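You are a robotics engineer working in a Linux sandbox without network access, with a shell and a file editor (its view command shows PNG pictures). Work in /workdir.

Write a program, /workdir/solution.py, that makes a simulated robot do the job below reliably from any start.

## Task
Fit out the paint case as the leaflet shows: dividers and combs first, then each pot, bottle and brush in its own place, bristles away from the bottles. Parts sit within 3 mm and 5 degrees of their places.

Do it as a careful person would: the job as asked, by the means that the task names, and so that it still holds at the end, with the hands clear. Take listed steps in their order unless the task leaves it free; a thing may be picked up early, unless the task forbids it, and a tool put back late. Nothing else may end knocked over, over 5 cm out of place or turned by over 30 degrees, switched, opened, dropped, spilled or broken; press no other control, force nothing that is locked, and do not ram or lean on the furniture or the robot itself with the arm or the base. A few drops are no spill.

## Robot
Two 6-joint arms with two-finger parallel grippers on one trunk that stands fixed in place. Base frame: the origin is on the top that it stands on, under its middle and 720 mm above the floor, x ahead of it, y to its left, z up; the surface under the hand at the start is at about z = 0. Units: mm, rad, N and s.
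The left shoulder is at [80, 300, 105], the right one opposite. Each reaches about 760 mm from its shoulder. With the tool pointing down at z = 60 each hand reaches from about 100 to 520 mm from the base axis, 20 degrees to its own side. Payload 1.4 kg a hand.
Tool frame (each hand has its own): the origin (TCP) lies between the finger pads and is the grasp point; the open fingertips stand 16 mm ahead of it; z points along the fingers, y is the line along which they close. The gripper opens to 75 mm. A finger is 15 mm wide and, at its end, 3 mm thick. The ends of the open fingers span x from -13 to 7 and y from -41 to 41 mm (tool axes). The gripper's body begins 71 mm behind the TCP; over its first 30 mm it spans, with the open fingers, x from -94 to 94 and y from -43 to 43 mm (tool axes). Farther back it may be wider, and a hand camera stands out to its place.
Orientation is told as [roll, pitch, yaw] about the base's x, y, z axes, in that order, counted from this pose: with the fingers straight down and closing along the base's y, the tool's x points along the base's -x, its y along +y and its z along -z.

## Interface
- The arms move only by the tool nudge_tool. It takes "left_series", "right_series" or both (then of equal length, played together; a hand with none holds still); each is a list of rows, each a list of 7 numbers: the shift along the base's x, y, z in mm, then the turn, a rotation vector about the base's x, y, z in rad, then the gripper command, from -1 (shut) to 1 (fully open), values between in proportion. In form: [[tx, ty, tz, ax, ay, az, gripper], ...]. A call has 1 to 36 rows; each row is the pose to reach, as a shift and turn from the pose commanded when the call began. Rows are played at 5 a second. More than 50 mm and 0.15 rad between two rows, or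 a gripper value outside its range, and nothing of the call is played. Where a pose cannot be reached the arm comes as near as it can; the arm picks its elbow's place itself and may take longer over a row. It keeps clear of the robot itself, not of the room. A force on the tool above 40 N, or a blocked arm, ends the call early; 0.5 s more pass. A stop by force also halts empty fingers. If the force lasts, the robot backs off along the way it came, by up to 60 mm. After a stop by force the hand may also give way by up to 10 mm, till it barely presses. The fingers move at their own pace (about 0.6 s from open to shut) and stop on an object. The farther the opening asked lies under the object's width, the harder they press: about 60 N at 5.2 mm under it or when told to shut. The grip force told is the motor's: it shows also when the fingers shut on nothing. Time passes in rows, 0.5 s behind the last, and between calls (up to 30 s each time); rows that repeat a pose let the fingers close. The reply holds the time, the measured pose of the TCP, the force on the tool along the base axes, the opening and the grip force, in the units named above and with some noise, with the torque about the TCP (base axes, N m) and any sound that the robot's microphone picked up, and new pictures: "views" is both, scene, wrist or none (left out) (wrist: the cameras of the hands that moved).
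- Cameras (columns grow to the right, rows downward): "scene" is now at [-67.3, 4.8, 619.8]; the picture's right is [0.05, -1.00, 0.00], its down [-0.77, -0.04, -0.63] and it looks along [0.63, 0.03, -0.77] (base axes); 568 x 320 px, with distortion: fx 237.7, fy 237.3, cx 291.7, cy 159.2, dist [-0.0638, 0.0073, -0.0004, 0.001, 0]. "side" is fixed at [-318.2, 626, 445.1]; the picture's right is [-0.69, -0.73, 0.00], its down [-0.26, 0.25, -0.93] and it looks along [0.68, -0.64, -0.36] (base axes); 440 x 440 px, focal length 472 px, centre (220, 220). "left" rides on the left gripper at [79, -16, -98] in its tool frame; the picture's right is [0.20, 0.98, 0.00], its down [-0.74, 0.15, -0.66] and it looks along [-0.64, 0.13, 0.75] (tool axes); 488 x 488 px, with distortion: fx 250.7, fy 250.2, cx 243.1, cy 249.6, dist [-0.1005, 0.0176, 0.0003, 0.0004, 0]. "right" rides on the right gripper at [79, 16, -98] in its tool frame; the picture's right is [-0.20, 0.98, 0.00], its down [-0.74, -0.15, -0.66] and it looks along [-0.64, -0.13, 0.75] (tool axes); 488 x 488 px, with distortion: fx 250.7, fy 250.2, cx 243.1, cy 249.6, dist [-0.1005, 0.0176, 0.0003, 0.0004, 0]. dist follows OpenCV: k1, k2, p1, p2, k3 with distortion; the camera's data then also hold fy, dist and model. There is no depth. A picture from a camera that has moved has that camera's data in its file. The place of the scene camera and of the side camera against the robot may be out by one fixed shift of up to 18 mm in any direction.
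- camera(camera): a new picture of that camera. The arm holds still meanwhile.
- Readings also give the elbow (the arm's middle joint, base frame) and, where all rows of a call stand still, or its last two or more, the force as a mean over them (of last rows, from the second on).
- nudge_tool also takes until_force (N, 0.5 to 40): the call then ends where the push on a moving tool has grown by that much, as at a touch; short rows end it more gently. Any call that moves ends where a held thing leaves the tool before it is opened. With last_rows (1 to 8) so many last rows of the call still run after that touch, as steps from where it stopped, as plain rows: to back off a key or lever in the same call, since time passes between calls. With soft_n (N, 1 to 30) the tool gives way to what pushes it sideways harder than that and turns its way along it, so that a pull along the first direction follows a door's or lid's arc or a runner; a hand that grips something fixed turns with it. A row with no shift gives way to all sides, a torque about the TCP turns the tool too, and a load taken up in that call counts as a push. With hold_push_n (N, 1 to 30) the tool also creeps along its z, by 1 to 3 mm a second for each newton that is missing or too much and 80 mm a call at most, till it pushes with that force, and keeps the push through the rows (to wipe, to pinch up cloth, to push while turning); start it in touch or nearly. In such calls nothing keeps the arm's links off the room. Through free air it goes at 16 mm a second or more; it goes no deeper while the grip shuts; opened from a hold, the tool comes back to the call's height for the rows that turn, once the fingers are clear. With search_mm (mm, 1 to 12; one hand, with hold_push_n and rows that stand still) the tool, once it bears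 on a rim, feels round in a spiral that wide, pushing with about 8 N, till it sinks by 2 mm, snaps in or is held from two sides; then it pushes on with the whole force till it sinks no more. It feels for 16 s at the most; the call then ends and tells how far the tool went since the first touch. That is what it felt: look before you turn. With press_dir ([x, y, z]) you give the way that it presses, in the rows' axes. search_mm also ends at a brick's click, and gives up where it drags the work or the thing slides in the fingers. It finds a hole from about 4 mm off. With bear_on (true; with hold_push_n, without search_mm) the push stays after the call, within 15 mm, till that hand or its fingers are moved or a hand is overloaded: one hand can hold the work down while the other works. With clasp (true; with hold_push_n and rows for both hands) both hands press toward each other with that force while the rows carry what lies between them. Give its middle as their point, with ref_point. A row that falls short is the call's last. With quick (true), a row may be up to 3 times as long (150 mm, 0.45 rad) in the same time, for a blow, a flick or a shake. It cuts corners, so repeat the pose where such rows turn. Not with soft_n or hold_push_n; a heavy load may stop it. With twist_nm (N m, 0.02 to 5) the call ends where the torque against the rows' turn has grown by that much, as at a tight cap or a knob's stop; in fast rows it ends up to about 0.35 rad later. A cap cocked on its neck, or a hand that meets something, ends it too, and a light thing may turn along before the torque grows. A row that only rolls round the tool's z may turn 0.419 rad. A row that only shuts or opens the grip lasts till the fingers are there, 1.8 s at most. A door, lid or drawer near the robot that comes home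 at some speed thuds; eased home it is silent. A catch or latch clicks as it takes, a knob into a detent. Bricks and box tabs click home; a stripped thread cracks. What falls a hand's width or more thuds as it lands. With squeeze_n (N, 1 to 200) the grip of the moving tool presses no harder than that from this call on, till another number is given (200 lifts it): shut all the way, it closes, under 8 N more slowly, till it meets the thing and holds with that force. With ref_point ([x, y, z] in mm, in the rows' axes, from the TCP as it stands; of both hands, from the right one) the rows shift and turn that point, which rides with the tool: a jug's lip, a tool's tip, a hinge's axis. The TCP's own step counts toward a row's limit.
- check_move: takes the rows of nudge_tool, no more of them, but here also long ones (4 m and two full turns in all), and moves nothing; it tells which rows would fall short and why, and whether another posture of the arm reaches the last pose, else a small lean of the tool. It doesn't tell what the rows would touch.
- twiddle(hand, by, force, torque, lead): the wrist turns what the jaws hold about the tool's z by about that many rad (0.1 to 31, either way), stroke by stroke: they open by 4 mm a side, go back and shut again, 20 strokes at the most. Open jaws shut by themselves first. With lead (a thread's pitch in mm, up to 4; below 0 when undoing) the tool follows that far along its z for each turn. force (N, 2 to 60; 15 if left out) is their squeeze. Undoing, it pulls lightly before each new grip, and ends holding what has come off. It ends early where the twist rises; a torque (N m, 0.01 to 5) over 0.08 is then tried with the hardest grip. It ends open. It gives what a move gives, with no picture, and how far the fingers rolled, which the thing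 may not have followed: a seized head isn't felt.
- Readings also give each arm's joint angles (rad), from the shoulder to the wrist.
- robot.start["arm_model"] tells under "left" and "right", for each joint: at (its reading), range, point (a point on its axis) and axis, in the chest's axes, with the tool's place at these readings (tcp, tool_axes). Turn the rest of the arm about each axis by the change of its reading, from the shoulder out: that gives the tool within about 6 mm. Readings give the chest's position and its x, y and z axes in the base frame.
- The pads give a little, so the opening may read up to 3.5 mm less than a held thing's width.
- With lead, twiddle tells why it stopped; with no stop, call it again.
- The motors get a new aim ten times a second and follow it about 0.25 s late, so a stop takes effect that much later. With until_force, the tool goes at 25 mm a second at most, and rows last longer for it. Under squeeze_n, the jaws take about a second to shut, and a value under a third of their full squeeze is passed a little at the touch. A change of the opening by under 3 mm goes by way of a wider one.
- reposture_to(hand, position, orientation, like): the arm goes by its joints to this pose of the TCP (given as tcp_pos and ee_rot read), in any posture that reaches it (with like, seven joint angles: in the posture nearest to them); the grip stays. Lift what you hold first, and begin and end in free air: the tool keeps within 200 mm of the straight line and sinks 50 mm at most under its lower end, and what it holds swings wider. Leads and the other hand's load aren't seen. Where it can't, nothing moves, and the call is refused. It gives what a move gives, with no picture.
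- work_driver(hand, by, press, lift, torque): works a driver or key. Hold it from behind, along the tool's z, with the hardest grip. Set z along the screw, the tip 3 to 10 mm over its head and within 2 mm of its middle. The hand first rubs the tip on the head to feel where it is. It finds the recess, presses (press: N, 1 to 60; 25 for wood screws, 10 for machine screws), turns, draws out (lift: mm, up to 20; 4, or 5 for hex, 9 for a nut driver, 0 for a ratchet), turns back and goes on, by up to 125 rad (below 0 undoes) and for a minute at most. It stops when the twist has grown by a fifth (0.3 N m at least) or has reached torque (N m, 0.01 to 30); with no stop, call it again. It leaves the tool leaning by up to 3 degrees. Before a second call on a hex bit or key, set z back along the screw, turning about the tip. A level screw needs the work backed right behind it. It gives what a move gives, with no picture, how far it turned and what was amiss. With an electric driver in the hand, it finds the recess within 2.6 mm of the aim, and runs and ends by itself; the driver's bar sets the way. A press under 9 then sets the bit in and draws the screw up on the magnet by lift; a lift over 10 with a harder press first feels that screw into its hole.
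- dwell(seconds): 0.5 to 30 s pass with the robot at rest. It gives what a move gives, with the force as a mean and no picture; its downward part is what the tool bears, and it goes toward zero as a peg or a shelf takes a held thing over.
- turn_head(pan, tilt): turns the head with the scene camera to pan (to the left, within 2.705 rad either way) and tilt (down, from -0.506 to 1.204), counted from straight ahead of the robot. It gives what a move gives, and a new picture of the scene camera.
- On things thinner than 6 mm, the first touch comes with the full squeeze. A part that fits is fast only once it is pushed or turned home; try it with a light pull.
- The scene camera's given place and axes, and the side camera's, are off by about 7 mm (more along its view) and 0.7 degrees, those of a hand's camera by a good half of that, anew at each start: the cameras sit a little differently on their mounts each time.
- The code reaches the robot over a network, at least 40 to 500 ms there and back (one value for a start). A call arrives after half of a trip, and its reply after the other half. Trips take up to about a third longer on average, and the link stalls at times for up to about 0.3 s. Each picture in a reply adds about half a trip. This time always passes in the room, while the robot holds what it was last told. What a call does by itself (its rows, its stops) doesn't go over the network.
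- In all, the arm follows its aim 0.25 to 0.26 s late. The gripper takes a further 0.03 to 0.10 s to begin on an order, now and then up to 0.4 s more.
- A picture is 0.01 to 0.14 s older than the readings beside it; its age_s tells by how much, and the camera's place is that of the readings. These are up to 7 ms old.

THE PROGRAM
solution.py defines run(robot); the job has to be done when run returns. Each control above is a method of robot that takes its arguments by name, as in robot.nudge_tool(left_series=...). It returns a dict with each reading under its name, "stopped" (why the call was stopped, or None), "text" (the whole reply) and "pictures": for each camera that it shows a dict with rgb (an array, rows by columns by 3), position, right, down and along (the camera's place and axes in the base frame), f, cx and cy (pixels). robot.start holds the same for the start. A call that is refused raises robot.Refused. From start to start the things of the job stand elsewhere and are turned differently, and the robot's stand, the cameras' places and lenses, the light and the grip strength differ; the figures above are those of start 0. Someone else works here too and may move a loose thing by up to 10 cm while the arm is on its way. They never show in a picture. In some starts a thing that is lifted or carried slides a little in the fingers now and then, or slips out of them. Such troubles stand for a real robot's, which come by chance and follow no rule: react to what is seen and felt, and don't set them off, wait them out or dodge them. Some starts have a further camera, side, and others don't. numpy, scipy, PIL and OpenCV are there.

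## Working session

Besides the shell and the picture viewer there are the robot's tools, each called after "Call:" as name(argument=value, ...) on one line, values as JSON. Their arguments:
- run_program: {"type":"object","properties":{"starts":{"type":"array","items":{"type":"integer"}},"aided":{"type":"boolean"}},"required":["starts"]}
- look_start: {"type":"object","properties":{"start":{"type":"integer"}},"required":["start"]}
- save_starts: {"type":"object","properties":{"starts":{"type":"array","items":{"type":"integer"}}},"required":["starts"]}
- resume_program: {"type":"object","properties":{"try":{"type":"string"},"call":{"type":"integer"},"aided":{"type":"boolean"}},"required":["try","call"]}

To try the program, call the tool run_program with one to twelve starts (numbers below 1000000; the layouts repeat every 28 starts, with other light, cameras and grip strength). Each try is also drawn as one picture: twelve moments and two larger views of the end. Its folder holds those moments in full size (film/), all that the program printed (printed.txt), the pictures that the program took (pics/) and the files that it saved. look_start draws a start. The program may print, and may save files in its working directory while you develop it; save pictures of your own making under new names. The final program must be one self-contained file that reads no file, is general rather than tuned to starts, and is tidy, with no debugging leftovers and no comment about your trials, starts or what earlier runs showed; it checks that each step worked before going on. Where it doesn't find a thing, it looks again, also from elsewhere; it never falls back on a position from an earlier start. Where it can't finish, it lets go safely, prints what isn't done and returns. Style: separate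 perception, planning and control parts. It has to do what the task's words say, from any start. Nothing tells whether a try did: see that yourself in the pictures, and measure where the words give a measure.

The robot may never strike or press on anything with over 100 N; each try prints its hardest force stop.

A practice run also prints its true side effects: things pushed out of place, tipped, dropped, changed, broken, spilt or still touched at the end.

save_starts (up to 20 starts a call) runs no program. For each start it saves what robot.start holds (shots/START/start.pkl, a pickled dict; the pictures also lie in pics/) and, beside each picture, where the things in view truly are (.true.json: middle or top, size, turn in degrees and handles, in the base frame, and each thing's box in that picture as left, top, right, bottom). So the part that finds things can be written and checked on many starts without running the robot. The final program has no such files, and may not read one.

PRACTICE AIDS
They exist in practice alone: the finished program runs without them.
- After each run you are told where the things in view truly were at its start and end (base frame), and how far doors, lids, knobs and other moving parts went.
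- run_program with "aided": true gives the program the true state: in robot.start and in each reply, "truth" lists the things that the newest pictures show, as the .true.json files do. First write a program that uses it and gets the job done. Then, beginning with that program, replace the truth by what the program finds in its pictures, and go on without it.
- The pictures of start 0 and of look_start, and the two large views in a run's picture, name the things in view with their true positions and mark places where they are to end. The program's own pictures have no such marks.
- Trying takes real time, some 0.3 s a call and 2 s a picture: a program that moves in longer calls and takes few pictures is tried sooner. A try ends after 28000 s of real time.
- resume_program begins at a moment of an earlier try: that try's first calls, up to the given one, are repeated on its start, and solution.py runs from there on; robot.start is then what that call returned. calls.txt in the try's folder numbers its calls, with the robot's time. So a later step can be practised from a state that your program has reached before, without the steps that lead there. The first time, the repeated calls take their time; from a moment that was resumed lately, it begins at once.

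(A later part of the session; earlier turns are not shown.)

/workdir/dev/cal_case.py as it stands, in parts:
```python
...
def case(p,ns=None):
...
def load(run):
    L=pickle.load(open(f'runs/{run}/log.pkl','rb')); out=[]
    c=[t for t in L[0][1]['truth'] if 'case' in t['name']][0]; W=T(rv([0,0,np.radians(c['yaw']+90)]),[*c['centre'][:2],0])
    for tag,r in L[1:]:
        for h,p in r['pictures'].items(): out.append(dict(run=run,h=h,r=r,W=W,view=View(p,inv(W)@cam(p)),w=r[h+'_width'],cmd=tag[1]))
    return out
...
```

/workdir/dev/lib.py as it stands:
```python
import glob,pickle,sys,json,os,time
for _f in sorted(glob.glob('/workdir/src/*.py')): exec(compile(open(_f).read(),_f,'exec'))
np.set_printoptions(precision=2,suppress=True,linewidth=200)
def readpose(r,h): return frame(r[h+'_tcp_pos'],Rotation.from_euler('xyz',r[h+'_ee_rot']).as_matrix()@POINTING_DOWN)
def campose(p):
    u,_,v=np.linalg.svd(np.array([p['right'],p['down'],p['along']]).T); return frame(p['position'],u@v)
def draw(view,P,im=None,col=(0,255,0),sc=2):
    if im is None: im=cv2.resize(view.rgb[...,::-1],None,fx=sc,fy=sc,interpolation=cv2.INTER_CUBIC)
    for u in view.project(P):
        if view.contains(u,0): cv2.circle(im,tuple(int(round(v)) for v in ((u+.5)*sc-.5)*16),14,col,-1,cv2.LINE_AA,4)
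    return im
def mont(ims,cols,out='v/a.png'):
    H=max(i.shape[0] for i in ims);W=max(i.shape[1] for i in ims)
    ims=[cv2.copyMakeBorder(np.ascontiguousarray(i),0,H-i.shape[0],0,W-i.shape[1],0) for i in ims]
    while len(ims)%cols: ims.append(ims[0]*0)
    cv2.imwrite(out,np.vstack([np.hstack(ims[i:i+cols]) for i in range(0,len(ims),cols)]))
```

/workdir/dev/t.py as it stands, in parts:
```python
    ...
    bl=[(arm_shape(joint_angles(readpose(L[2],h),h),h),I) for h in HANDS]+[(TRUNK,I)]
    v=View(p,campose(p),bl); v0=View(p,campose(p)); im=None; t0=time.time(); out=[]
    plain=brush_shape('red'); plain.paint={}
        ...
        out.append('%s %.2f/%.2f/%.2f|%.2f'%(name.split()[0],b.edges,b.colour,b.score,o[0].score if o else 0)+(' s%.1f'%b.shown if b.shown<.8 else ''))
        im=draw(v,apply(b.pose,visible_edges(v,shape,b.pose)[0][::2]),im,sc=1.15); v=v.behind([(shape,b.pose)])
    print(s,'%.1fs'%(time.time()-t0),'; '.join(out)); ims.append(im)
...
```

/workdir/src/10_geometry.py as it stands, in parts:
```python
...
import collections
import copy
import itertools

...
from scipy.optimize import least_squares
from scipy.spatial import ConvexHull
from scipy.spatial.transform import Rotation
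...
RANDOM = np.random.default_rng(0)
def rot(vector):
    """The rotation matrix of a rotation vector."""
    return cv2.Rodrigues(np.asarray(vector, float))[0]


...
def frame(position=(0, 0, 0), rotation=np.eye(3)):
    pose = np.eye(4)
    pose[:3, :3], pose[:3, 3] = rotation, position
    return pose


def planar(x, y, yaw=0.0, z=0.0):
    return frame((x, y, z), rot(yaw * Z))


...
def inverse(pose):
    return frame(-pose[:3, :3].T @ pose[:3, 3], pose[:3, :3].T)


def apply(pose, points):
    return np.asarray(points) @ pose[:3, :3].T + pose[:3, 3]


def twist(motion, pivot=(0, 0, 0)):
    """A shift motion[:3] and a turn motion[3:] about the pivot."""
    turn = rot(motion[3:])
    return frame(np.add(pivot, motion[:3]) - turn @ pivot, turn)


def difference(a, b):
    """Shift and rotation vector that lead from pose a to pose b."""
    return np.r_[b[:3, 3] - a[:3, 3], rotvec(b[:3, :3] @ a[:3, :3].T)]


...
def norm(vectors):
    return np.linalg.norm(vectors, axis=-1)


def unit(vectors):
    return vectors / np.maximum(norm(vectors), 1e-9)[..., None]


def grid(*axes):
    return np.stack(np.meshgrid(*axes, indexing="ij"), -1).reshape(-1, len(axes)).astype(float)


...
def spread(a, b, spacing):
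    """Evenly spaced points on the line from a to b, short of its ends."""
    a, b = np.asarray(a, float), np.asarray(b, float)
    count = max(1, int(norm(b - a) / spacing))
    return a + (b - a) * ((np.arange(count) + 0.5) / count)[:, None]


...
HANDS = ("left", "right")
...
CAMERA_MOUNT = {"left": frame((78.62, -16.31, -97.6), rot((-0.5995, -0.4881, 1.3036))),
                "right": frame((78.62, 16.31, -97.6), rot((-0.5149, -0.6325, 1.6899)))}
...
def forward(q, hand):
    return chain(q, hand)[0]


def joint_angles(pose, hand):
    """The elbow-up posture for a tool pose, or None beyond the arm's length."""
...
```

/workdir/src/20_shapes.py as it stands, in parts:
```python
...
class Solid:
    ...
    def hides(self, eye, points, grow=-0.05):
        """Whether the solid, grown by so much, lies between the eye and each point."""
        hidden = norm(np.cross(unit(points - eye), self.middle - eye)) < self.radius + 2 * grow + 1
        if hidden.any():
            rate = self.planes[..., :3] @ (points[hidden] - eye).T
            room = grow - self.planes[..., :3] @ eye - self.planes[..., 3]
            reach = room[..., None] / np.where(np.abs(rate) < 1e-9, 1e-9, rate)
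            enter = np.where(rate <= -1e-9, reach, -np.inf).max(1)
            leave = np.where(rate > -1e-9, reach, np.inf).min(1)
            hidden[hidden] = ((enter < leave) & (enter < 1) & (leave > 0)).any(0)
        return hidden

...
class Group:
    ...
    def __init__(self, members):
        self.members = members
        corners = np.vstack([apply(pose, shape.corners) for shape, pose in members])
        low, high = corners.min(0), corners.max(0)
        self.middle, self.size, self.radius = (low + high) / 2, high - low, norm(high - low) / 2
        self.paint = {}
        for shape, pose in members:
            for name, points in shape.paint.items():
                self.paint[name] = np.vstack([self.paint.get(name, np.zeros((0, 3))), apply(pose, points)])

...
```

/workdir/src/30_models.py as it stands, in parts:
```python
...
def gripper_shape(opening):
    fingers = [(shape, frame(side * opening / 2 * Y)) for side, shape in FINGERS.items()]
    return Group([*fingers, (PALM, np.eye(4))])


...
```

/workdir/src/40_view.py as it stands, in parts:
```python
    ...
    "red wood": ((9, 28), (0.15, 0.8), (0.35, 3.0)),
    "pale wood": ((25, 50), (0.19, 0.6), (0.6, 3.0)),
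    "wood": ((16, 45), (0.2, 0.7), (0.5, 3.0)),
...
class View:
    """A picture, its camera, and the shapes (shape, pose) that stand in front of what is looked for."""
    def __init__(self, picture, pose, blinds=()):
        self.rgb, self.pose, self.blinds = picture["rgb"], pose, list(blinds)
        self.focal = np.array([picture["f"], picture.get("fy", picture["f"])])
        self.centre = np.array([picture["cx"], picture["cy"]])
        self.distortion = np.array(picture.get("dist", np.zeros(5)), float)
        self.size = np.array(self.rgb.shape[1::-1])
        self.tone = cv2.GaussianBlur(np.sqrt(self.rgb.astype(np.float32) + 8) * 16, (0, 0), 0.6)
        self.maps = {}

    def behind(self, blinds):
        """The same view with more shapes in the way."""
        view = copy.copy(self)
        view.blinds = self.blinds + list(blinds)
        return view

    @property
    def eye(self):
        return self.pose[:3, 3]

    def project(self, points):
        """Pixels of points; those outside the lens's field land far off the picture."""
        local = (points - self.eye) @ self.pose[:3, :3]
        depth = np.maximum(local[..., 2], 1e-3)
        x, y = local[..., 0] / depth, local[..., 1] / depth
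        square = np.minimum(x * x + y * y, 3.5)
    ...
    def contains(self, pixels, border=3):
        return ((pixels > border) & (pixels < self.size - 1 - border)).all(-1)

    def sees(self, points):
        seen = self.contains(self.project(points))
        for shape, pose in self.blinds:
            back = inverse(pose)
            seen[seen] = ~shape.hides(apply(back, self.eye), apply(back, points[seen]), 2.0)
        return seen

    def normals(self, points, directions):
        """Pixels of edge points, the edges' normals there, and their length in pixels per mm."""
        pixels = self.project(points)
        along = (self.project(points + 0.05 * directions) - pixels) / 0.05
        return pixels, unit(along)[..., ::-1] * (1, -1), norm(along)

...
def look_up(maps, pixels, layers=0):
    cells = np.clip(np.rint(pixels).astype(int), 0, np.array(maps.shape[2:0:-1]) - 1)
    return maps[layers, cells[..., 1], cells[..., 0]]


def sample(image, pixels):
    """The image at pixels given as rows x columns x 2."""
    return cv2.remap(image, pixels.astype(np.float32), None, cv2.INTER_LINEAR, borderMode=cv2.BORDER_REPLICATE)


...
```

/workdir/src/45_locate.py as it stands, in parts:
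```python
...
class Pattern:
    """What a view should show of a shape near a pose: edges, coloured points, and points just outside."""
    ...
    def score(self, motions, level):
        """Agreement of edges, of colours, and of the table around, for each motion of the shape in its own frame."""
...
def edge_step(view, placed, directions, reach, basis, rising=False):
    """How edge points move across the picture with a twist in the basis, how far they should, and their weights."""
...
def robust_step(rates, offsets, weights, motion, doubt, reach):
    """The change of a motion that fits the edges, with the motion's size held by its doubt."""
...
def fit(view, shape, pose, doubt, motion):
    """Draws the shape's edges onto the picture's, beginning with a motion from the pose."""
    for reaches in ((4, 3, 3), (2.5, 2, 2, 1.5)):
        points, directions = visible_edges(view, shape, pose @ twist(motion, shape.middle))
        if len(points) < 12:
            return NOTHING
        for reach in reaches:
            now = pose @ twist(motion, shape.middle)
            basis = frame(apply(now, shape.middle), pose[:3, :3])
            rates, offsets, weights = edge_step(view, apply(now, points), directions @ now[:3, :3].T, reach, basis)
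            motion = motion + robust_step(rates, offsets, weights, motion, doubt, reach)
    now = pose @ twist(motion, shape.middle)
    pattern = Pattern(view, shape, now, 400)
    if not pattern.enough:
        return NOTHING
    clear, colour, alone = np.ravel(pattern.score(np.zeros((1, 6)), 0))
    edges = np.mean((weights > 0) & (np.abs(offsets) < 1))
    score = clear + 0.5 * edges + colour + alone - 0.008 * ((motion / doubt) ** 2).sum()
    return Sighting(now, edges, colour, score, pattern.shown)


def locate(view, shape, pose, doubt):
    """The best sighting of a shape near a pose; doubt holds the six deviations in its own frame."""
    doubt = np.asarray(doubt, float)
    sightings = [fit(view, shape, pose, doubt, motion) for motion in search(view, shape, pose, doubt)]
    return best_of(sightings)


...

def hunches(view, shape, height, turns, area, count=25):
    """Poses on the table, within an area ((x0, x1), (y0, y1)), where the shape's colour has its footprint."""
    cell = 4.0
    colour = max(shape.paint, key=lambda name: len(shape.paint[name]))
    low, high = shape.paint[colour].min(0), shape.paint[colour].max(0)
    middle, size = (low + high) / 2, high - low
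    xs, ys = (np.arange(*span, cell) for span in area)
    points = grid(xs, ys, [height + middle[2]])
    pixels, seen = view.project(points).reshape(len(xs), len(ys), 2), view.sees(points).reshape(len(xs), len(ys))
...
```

View /workdir/v/a.png

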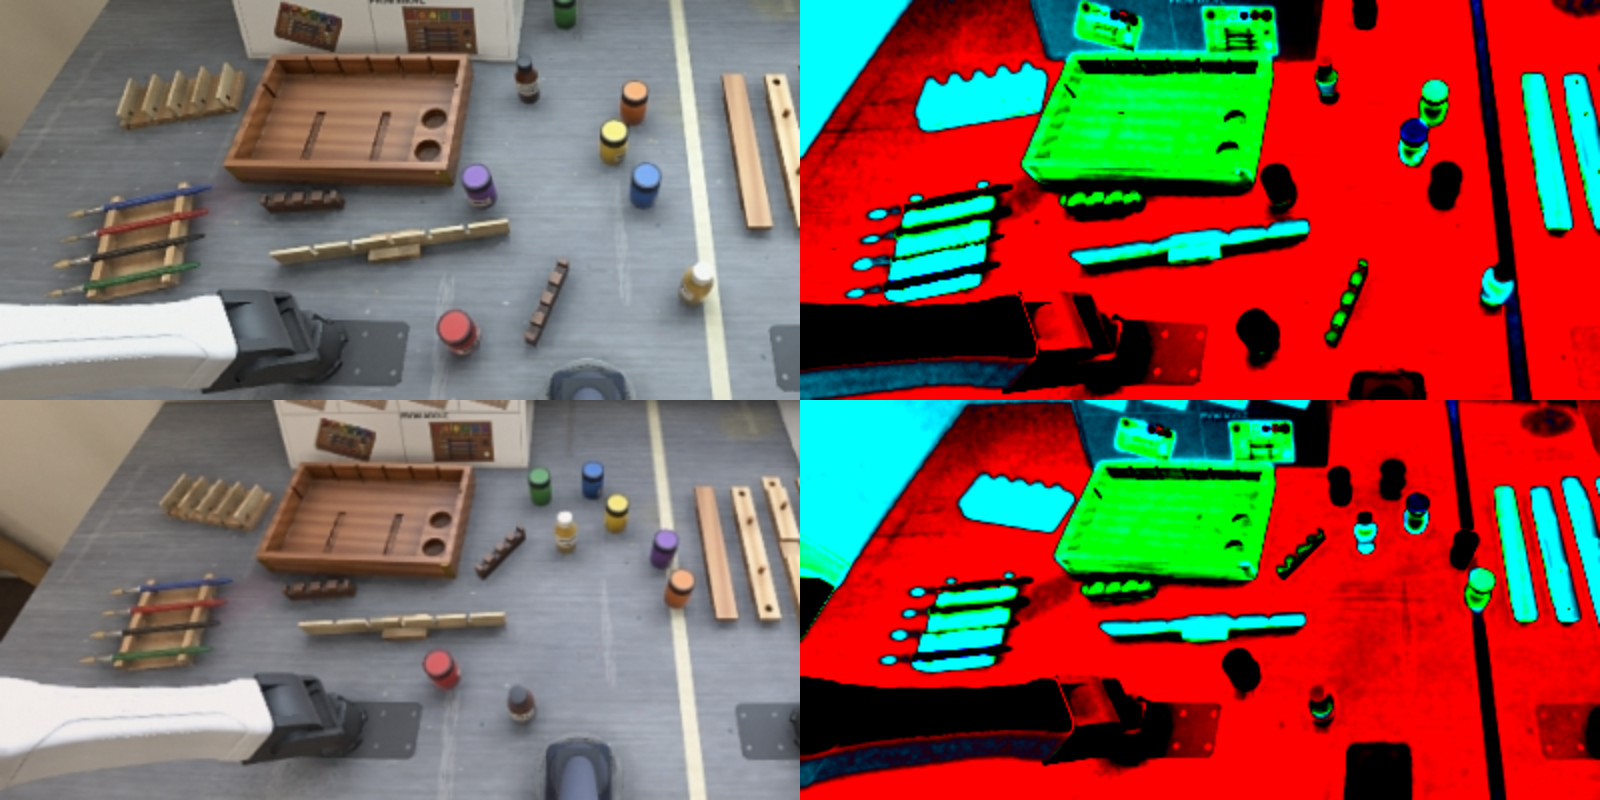

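```bash
cd /workdir && python - <<'E'
s=open('src/40_view.py').read()
s=s.replace('"pale wood": ((25, 50), (0.19, 0.6), (0.6, 3.0))','"pale wood": ((25, 50), (0.18, 0.62), (0.45, 3.0))')
a=s.index('    def behind('); b=s.index('    @property\n    def eye')
s=s[:a]+'''    def cover(self, shape, pose):
        """Rules out the pixels of a shape that is accounted for."""
        for corners in shape.corner_sets:
            pixels = self.project(apply(pose, (corners[:, None] + corners[::3]).reshape(-1, 3) / 2))
            pixels = np.vstack([pixels, self.project(apply(pose, corners))])
            if np.abs(pixels).max() < 1e4:
                outline = cv2.convexHull(np.rint(pixels).astype(np.int32))
                cv2.fillConvexPoly(self.free[0], outline, 0)
                cv2.polylines(self.free[0], [outline], True, 0, 2)

'''+s[b:]
s=s.replace("        self.maps = {}\n","        self.free = np.ones((1, *self.rgb.shape[:2]), np.uint8)\n        self.maps = {}\n")
s=s.replace("        seen = self.contains(self.project(points))\n","        pixels = self.project(points)\n        seen = self.contains(pixels) & (look_up(self.free, pixels) > 0)\n")
open('src/40_view.py','w').write(s)
s=open('src/20_shapes.py').read()
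s=s.replace('''        corners = np.vstack([apply(pose, shape.corners) for shape, pose in members])
        low, high = corners.min(0), corners.max(0)
''','''        self.corner_sets = [apply(pose, corners) for shape, pose in members for corners in shape.corner_sets]
        low, high = np.vstack(self.corner_sets).min(0), np.vstack(self.corner_sets).max(0)
''')
s=s.replace('''        hidden = norm(np.cross(unit(points - eye), self.middle - eye)) < self.radius + 2 * grow + 1
''','''        rays, centre = points - eye, self.middle - eye
        hidden = centre @ centre - (rays @ centre) ** 2 / (rays * rays).sum(1) < (self.radius + 2 * grow + 1) ** 2
''').replace("(points[hidden] - eye).T","rays[hidden].T")
open('src/20_shapes.py','w').write(s)
s=open('src/10_geometry.py').read()
s=s.replace("    return np.linalg.norm(vectors, axis=-1)","    return np.sqrt(np.square(vectors).sum(-1))")
s=s.replace("import copy\n","")
open('src/10_geometry.py','w').write(s)
s=open('src/45_locate.py').read()
s=s.replace("score = clear + 0.5 * edges + colour + alone - 0.008 * ((motion / doubt) ** 2).sum()","score = clear + 0.5 * edges + colour + alone - 0.008 * ((motion / doubt) ** 2).sum() - 0.7 * (1 - pattern.shown)")
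a=s.index('def hunches(')
s=s[:a]+'''def hunches(view, shape, height, turns, area, count=16):
    """Poses on the table, within an area ((x0, x1), (y0, y1)), where the shape's colour has its footprint."""
    cell = 4.0
    colour = max(shape.paint, key=lambda name: len(shape.paint[name]))
    painted = shape.paint[colour]
    middle, tall = (painted.min(0) + painted.max(0)) / 2, np.ptp(painted[:, 2])
    xs, ys = (np.arange(*span, cell) for span in area)
    points = grid(xs, ys, [height + middle[2]])
    pixels, seen = view.project(points).reshape(len(xs), len(ys), 2), view.sees(points).reshape(len(xs), len(ys))
    match = seen * sample(view.colour(colour)[0], pixels)
    grey = np.where(seen, sample(view.colour("grey")[0], pixels), np.float32(0.5))
    smear = 10 + 0.4 * tall
    reach = int((norm(np.ptp(painted[:, :2], axis=0)) / 2 + smear + 14) / cell)
    around = grid(*[np.arange(-reach, reach + 1) * cell] * 2)
    footprint = cKDTree((painted - middle)[:, :2])
    yaws = np.arange(0, np.pi, np.clip(12 / shape.radius, 0.08, 0.3)) if turns <= 2 else np.zeros(1)
    scores = []
    for yaw in yaws:
        beyond = footprint.query(around @ rot(yaw * Z)[:2, :2])[0].reshape(2 * reach + 1, -1)
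        inner, outer = (mask / mask.sum() for mask in (beyond < 7, (beyond > smear) & (beyond < smear + 14)))
        filled = cv2.filter2D(match, -1, inner - 0.5 * outer, borderType=cv2.BORDER_CONSTANT)
        scores.append(filled * np.maximum(0.3 + cv2.filter2D(grey, -1, outer - 0.5 * inner), 0.05))
    scores, found = np.array(scores), []
    least = max(0.02, 0.2 * scores.max())
    while len(found) < count and scores.max() > least:
        k, i, j = np.unravel_index(scores.argmax(), scores.shape)
        found.append((xs[i], ys[j], yaws[k]))
        near = np.hypot(xs[:, None] - xs[i], ys - ys[j]) < max(25, 0.4 * shape.radius)
        scores[np.abs(np.sin(yaws - yaws[k])) < 0.45] *= ~near
    return [planar(x, y, yaw + flip, height) @ planar(*-middle[:2])
            for x, y, yaw in found for flip in ((0, np.pi) if turns == 1 else (0,))]


def hunt(view, shape, height, turns, area):
    """The best sighting of a shape that stands anywhere in an area of the table."""
    doubt = np.array([7, 7, 3, 0.008, 0.008, 0.1 if turns <= 2 else 0.001])

    def promise(pose):
        pattern = Pattern(view, shape, pose, 50)
        if not pattern.enough:
            return 0.0
        return sum(pattern.score(RANDOM.normal(size=(300, 6)) * doubt, 1)).max() + 0.7 * pattern.shown

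    poses = sorted(hunches(view, shape, height, turns, area), key=promise, reverse=True)
    return [locate(view, shape, pose, doubt) for pose in poses[:4]]

'''
open('src/45_locate.py','w').write(s)
s=open('dev/t.py').read()
s=s.replace("v=View(p,campose(p),bl);","v=View(p,campose(p)); [v.cover(*b) for b in bl];").replace("v=v.behind([(shape,b.pose)])","v.cover(shape,b.pose)")
open('dev/t.py','w').write(s)
E
sed -i 's/^from scipy.spatial import ConvexHull$/from scipy.spatial import ConvexHull, cKDTree/' src/10_geometry.py
export OMP_NUM_THREADS=1 OPENBLAS_NUM_THREADS=1; python dev/t.py 0 1 2 3 4 5 6 7 8 10 11
```

```text
0 20.4s case 0.92/0.89/1.94|1.77; leaflet 0.93/0.43/1.59|0.00; rack 0.73/0.91/1.79|1.45; long 0.87/0.82/1.88|1.34; brack 0.92/0.78/1.78|1.73; red 0.97/0.38/1.65|0.00; orange 0.91/0.41/1.63|0.93; yellow 0.80/0.45/1.69|0.00; green 0.94/0.46/1.61|0.00; blue 0.86/0.45/1.64|0.00; purple 0.87/0.38/1.57|0.00; comb 0.89/0.68/1.63|1.63; comb 0.84/0.70/1.61|1.12; brown 0.72/0.44/1.55|0.81; oil 0.90/0.58/1.85|0.73
1 19.3s case 0.89/0.86/1.75|1.28; leaflet 0.89/0.48/1.55|0.00; rack 0.78/0.87/1.64|1.41; long 0.88/0.86/1.97|1.51; brack 0.91/0.81/1.66|1.65; red 0.77/0.51/1.69|0.00; orange 0.74/0.41/1.56|0.94; yellow 0.79/0.45/1.71|0.00; green 0.93/0.59/1.85|0.00; blue 0.88/0.51/1.74|0.00; purple 0.95/0.47/1.68|0.00; comb 0.82/0.90/1.79|1.65; comb 0.76/0.65/1.65|0.00; brown 0.73/0.55/1.52|1.21; oil 0.91/0.35/1.50|0.00
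2 20.4s case 0.92/0.90/1.95|1.74; leaflet 0.87/0.43/1.50|0.00; rack 0.86/0.91/1.82|1.51; long 0.92/0.88/1.96|1.55; brack 0.94/0.77/1.76|1.76; red 0.99/0.57/1.95|0.00; orange 0.91/0.44/1.73|0.00; yellow 0.85/0.44/1.74|0.00; green 0.91/0.68/1.93|0.00; blue 0.98/0.61/1.94|0.00; purple 0.89/0.64/1.91|0.00; comb 0.85/0.91/1.77|1.68; comb 0.57/0.58/1.25|1.13; brown 0.99/0.51/1.80|1.04; oil 0.94/0.62/1.78|0.00
3 17.8s case 0.94/0.90/2.01|1.80; leaflet 0.94/0.52/1.68|0.00; rack 0.81/0.91/1.89|1.46; long 0.89/0.81/1.93|1.29; brack 0.92/0.77/1.88|1.84; red 0.91/0.56/1.82|0.00; orange 0.90/0.36/1.64|0.91; yellow 0.90/0.42/1.68|0.00; green 0.97/0.51/1.81|0.00; blue 0.92/0.58/1.80|0.00; purple 0.94/0.60/1.36|0.34 s0.3; comb 0.81/0.66/1.69|1.64; comb 0.98/0.62/1.62|1.05; brown 0.96/0.40/1.54|0.79; oil 1.00/0.57/1.87|0.00
4 21.6s case 0.93/0.94/2.00|1.81; leaflet 0.89/0.36/1.46|0.00; rack 0.78/0.95/1.84|1.37; long 0.83/0.83/1.88|1.43; brack 0.45/0.48/1.10|1.05; red 0.89/0.36/1.58|0.00; orange 0.81/0.23/1.41|0.89; yellow 0.76/0.39/1.57|0.00; green 0.95/0.30/1.44|1.14; blue 0.89/0.38/1.49|0.00; purple 0.87/0.46/1.64|0.00; comb 0.74/0.91/1.73|1.63; comb 0.85/0.67/1.62|1.45; brown 0.94/0.44/1.57|0.91; oil 0.89/0.46/1.64|0.72
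5 16.7s case 0.94/0.86/1.55|1.29; leaflet 0.79/0.47/1.34|0.00; rack 0.87/0.92/1.83|1.47; long 0.91/0.85/1.96|1.50; brack 0.91/0.90/1.73|1.65 s0.7; red 0.83/0.42/1.61|0.00; orange 0.95/0.50/1.85|0.00; yellow 0.92/0.40/1.73|0.00; green 0.97/0.75/2.06|0.00; blue 0.93/0.54/1.87|0.00; purple 0.87/0.44/1.64|0.00; comb 0.87/0.92/1.80|1.61; comb 0.87/0.55/1.62|0.96; brown 0.99/0.49/1.65|0.00; oil 0.81/0.64/1.59|0.76
6 18.2s case 0.95/0.88/1.82|1.60; leaflet 0.88/0.44/1.51|1.17; rack 0.82/0.93/1.82|1.48; long 0.86/0.89/1.97|1.64; brack 0.93/0.83/1.85|1.80; red 0.83/0.42/1.65|0.00; orange 0.92/0.32/1.61|0.96; yellow 0.92/0.38/1.70|0.00; green 0.96/0.71/1.93|0.00; blue 0.99/0.56/1.88|0.00; purple 0.90/0.53/1.75|0.00; comb 0.92/0.82/1.83|1.74; comb 0.87/0.76/1.75|0.81; brown 1.00/0.59/1.91|0.91; oil 0.96/0.61/1.81|0.00
7 18.1s case 0.93/0.89/1.92|1.74; leaflet 0.83/0.48/1.54|0.00; rack 0.85/0.91/1.77|1.58; long 0.89/0.84/1.95|1.43; brack 0.94/0.81/1.65|1.63 s0.8; red 0.99/0.50/1.86|0.00; orange 0.77/0.24/1.43|1.33; yellow 0.94/0.32/1.64|0.88; green 0.98/0.54/1.85|0.00; blue 0.90/0.64/1.95|0.00; purple 0.94/0.64/1.95|0.00; comb 0.94/0.79/1.72|1.67; comb 0.85/0.80/1.67|1.06; brown 0.97/0.46/1.64|0.00; oil 0.97/0.65/1.99|0.00
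8 18.6s case 0.93/0.93/1.99|1.78; leaflet 0.85/0.43/1.34|0.00 s0.8; rack 0.75/0.92/1.76|1.45; long 0.82/0.90/1.95|1.55; brack 0.91/0.84/1.88|1.80; red 0.88/0.51/1.75|0.00; orange 0.77/0.29/1.46|0.00; yellow 0.88/0.52/1.71|0.00; green 0.93/0.58/1.83|0.00; blue 0.87/0.54/1.82|0.00; purple 0.95/0.61/1.86|0.00; comb 0.86/0.73/1.67|1.10; comb 0.30/0.71/1.12|1.09; brown 0.75/0.63/1.60|0.83 s0.7; oil 0.92/0.56/1.80|0.00
10 15.8s case 0.94/0.95/1.94|1.68; leaflet 0.92/0.43/1.50|0.00 s0.7; rack 0.83/0.89/1.77|1.48; long 0.89/0.88/1.94|1.29; brack 0.88/0.82/1.86|1.79; red 0.98/0.65/1.99|0.00; orange 0.91/0.58/1.81|0.00; yellow 0.94/0.52/1.89|0.00; green 0.95/0.77/1.99|0.00; blue 0.85/0.57/1.68|0.00; purple 0.94/0.62/1.82|0.00; comb 0.97/0.70/1.63|1.38; comb 0.63/0.58/1.35|1.14; brown 0.39/0.49/0.80|0.73; oil 0.95/0.62/1.84|0.00
11 14.8s case 0.96/0.89/1.93|1.73; leaflet 1.00/0.42/1.49|1.09; rack 0.87/0.90/1.84|1.46; long 0.86/0.85/1.94|1.33; brack 0.94/0.82/1.88|1.80; red 0.96/0.62/1.88|0.00; orange 0.86/0.55/1.77|0.97; yellow 0.79/0.34/1.58|0.00; green 0.96/0.55/1.82|0.00; blue 0.94/0.56/1.79|0.00; purple 0.92/0.65/1.89|0.00; comb 0.92/0.69/1.70|1.70; comb 0.86/0.69/1.66|0.48; brown 0.99/0.44/1.60|0.87; oil 0.94/0.37/1.41|1.15
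```

View /workdir/v/a.png

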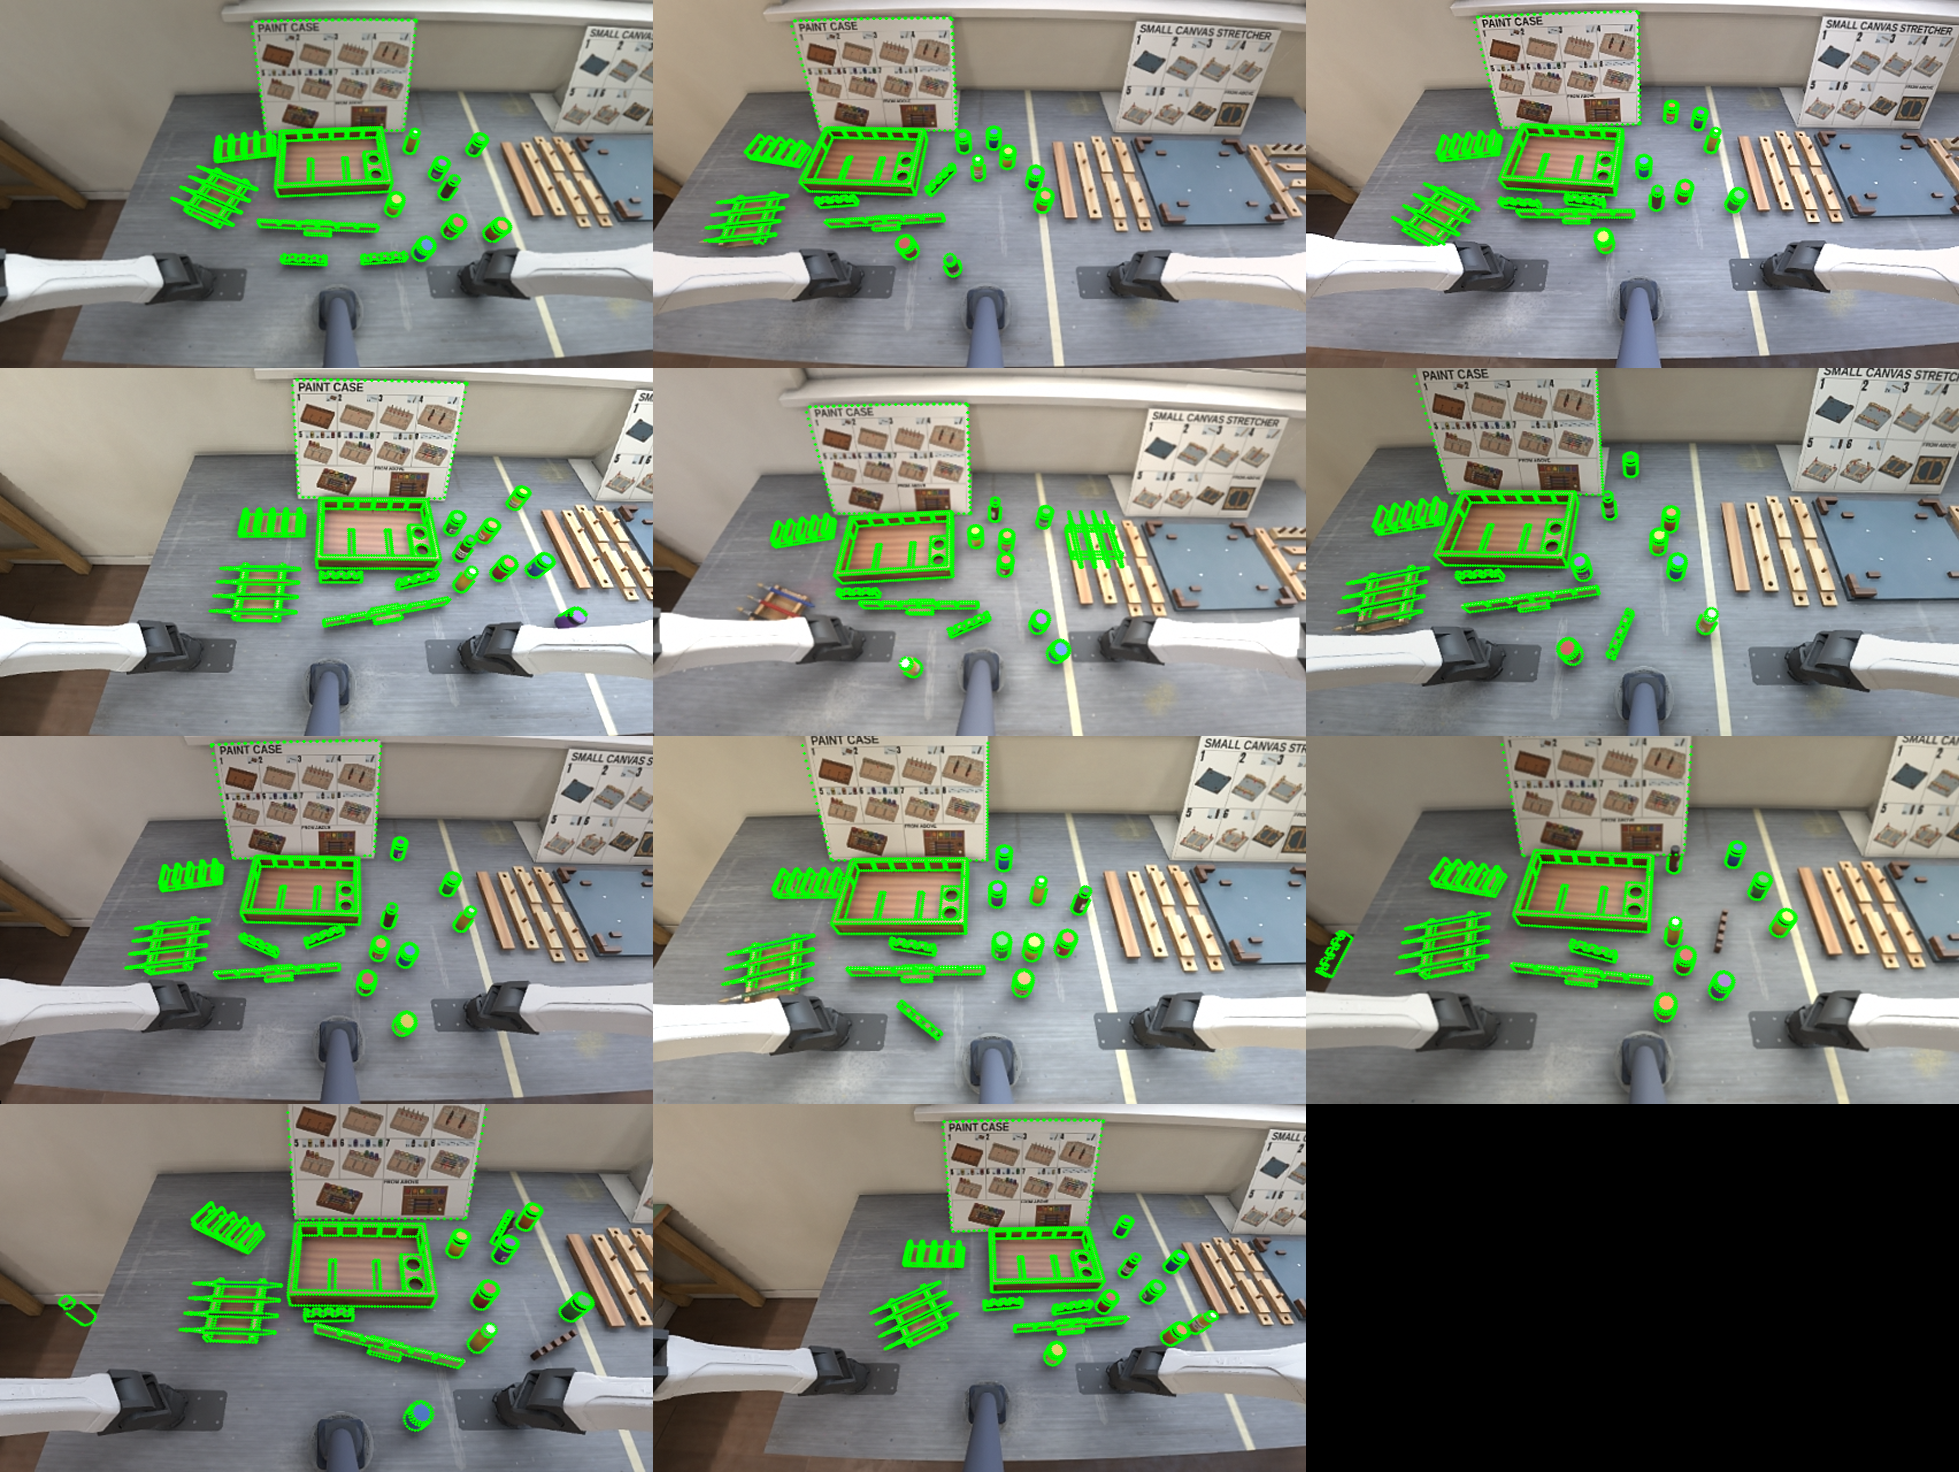

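```bash
cd /workdir && sed -i 's/np.maximum(0.3 + cv2.filter2D(grey, -1, outer - 0.5 \* inner), 0.05)/np.maximum(0.1 + cv2.filter2D(grey, -1, outer - 0.4 * inner), 0.02)/' src/45_locate.py && cat > src/50_calibration.py <<'E'

# =============================================================================
# Perception: where a hand and its camera truly are
# =============================================================================

# The outline of a finger as the hand's camera sees it: (x, y outward from the pad, z).
FINGER_OUTLINE = np.array([[(6.4, 2.4, 15.3), (6.1, 3.65, 10), (6.2, 7.4, -11.6), (6.3, 20.2, -42)],
                           [(-3.9, 0, 15.3), (-10.8, 0, 10), (-25.2, 0, -11.6), (-42.6, 0, -42)]])


def finger_edges(opening):
    """Points and directions of both fingers' outlines, running so that the dark finger is on one side."""
    points, directions = [], []
    for side in (-1, 1):
        outer, inner = (FINGER_OUTLINE + opening / 2 * Y) * (1, side, 1)
        line = np.vstack([outer[::-1], inner])[::side]
        for a, b in zip(line, line[1:]):
            points.append(spread(a, b, 2.0))
            directions.append(np.tile(unit(b - a), (len(points[-1]), 1)))
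    return np.vstack(points), np.vstack(directions)


def fit_mount(pictures, opening, hand):
    """The camera's pose in the tool frame, from the fingers in pictures taken at one opening."""
    nominal = CAMERA_MOUNT[hand]
    view = View(dict(pictures[0], rgb=np.mean([picture["rgb"] for picture in pictures], 0)), nominal)
    points, directions = finger_edges(opening)
    doubt, basis = np.array([4, 4, 5, 0.004, 0.004, 0.004]), frame(nominal[:3, 3])
    results = []
    for shift in grid((-4, 0, 4), (-4, 0, 4), (-6, 0, 6)):
        motion = np.r_[nominal[:3, :3] @ shift, 0, 0, 0]
        for reach in (9, 6, 4, 3, 2, 2):
            moved = twist(motion, basis[:3, 3])
            rates, offsets, weights = edge_step(view, apply(moved, points), directions @ moved[:3, :3].T,
                                                reach, basis, rising=True)
            motion = motion + robust_step(rates, offsets, 3 * weights, motion, doubt, reach)
        results.append((np.mean(weights * np.exp(-(offsets / 0.7) ** 2)), motion))
    return inverse(twist(max(results, key=lambda result: result[0])[1], basis[:3, 3])) @ nominal


class Calibration:
    """Turns an arm's joint readings into true poses. It is learnt from views of the case."""

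    def __init__(self, hand):
        self.hand, self.mount = hand, CAMERA_MOUNT[hand]
        self.offsets, self.flange = np.zeros(6), np.eye(4)
        self.sightings = []

    def tool(self, q):
        return forward(q + self.offsets, self.hand) @ self.flange

    def joints(self, tool):
        """The readings at which the tool truly has this pose, or None."""
        q = joint_angles(tool @ inverse(self.flange), self.hand)
        return None if q is None else q - self.offsets

    def learn(self, case, doubt):
        """Fits the sightings (joints, the case in the camera's frame). Gives the case's pose and the misfits."""
        def misfits(values):
            self.offsets, self.flange = values[:6], twist(values[6:12])
            moved = case @ planar(*values[12:])
            return np.array([difference(self.tool(q), moved @ inverse(self.mount @ seen)) * (1, 1, 1, 200, 200, 200)
                             for q, seen in self.sightings])

        doubts = np.r_[[0.04] * 6, [1.0] * 3, [0.007] * 3, doubt]
        fitted = least_squares(lambda values: np.r_[misfits(values * doubts).ravel(), values], np.zeros(15),
                               loss="soft_l1", f_scale=2.0, diff_step=1e-3, max_nfev=25).x * doubts
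        return case @ planar(*fitted[12:]), np.abs(misfits(fitted)).max(1)

E
cat > dev/t3.py <<'E'
exec(open('dev/lib.py').read())
FX=pickle.load(open('dev/finger2.pkl','rb'))[1]; obs=pickle.load(open('dev/armobs.pkl','rb'))
for run in ('005_start0','005_start12','005_start25'):
    L=pickle.load(open(f'runs/{run}/log.pkl','rb')); c=[t for t in L[0][1]['truth'] if 'case' in t['name']][0]; W=planar(*c['centre'][:2],np.radians(c['yaw']+90))
    for h in HANDS:
        R=[r for tag,r in L[1:] if h in r['pictures']]; O=[o for o in obs if o['run']==run and o['h']==h]
        ps=[r['pictures'][h] for r in R if r[h+'_width']>73]; t0=time.time(); m=fit_mount(ps[:5],75,h); m1=fit_mount([L[0][1]['pictures'][h]],75,h)
        ref=twist(FX[(run,h)],CAMERA_MOUNT[h][:3,3])@CAMERA_MOUNT[h]
        print(run,h,len(ps),'tcp in cam err',inverse(m)[:3,3]-inverse(ref)[:3,3],inverse(m1)[:3,3]-inverse(ref)[:3,3],'rot',difference(m,ref)[3:]*57,'%.1f'%(time.time()-t0))
        out=[]; t0=time.time()
        for r,o in list(zip(R,O))[::3]:
            T=readpose(r,h); v=View(r['pictures'][h],T@m,[(gripper_shape(r[h+'_width']),T)])
            s=locate(v,CASE,W@planar(*RANDOM.normal(size=3)*[10,10,.01]),(20,20,15,.05,.05,.05))
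            if s.pose is None: out.append('none'); continue
            e=difference(inverse(s.pose)@v.pose,o['C']); out.append('%.2f/%.2f/%.2f e%.1f'%(s.edges,s.colour,s.shown,norm(e[:3])))
        print('   ',out,'%.1f'%(time.time()-t0))
E
export OMP_NUM_THREADS=1 OPENBLAS_NUM_THREADS=1; python dev/t3.py
```

```text
005_start0 left 6 tcp in cam err [ 1.17 -8.64  9.31] [12.14 -0.47  0.82] rot [-0.02 -0.18 -0.22] 0.6
    ['0.95/0.94/0.48 e81.1', '0.92/0.89/0.83 e236.9', '0.97/0.87/0.83 e230.6', '0.94/0.85/0.60 e166.1', '0.57/0.87/0.76 e46.7', '0.94/0.85/0.91 e178.4', '0.97/0.90/0.90 e209.4'] 3.3
005_start0 right 6 tcp in cam err [  0.79 -13.02  19.63] [-3.45 -7.81 -0.77] rot [-0.05 -0.05  0.1 ] 1.0
    ['0.97/0.94/0.64 e0.9', '0.93/0.88/0.79 e120.2', '0.90/0.88/0.86 e133.0', '0.93/0.80/0.34 e109.4', '0.96/0.86/0.84 e258.9', '0.96/0.89/0.78 e236.9', '0.89/0.91/0.91 e183.7'] 3.6
005_start12 left 6 tcp in cam err [ 0.58 -9.15  9.97] [-3.17 -3.87 -8.51] rot [-0.51  0.29 -0.32] 0.6
    ['0.92/0.98/0.56 e94.7', '0.91/0.85/0.83 e152.1', '0.93/0.93/0.93 e95.0', '0.94/0.94/0.95 e51.3', '0.91/0.97/0.86 e157.4', '0.92/0.95/0.78 e174.8'] 3.0
005_start12 right 6 tcp in cam err [ -2.01 -11.55  17.62] [-4.46  1.41  3.64] rot [-0.1   0.15 -0.02] 0.6
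    ['0.89/0.64/0.63 e1.3', '0.91/0.72/0.85 e197.8', '0.72/0.86/0.58 e132.1', '0.91/0.76/0.77 e108.6', '0.81/0.48/0.68 e110.1', '0.93/0.68/0.70 e99.9'] 2.6
005_start25 left 6 tcp in cam err [ 1.28 -7.93  8.8 ] [-6.16 -5.63  4.16] rot [-0.06 -0.13 -0.02] 0.7
    ['0.95/0.97/0.49 e0.4', '0.91/0.86/0.83 e0.4', '0.96/0.95/0.85 e0.3', '0.94/0.92/0.60 e0.2', '0.91/0.86/0.78 e0.2', '0.93/0.91/0.92 e0.2', '0.96/0.89/0.92 e0.2', '0.95/0.88/0.72 e0.4'] 4.5
005_start25 right 6 tcp in cam err [  5.6   -4.27 -17.02] [  9.43   5.48 -10.46] rot [-0.06  0.52 -0.34] 0.9
    ['0.92/0.85/0.70 e0.7', '0.94/0.92/0.85 e120.7', '0.87/0.80/0.93 e135.0', '0.90/0.85/0.39 e109.1', '0.97/0.90/0.84 e259.9', '0.93/0.91/0.80 e137.5', '0.92/0.94/0.90 e234.6'] 4.6
```

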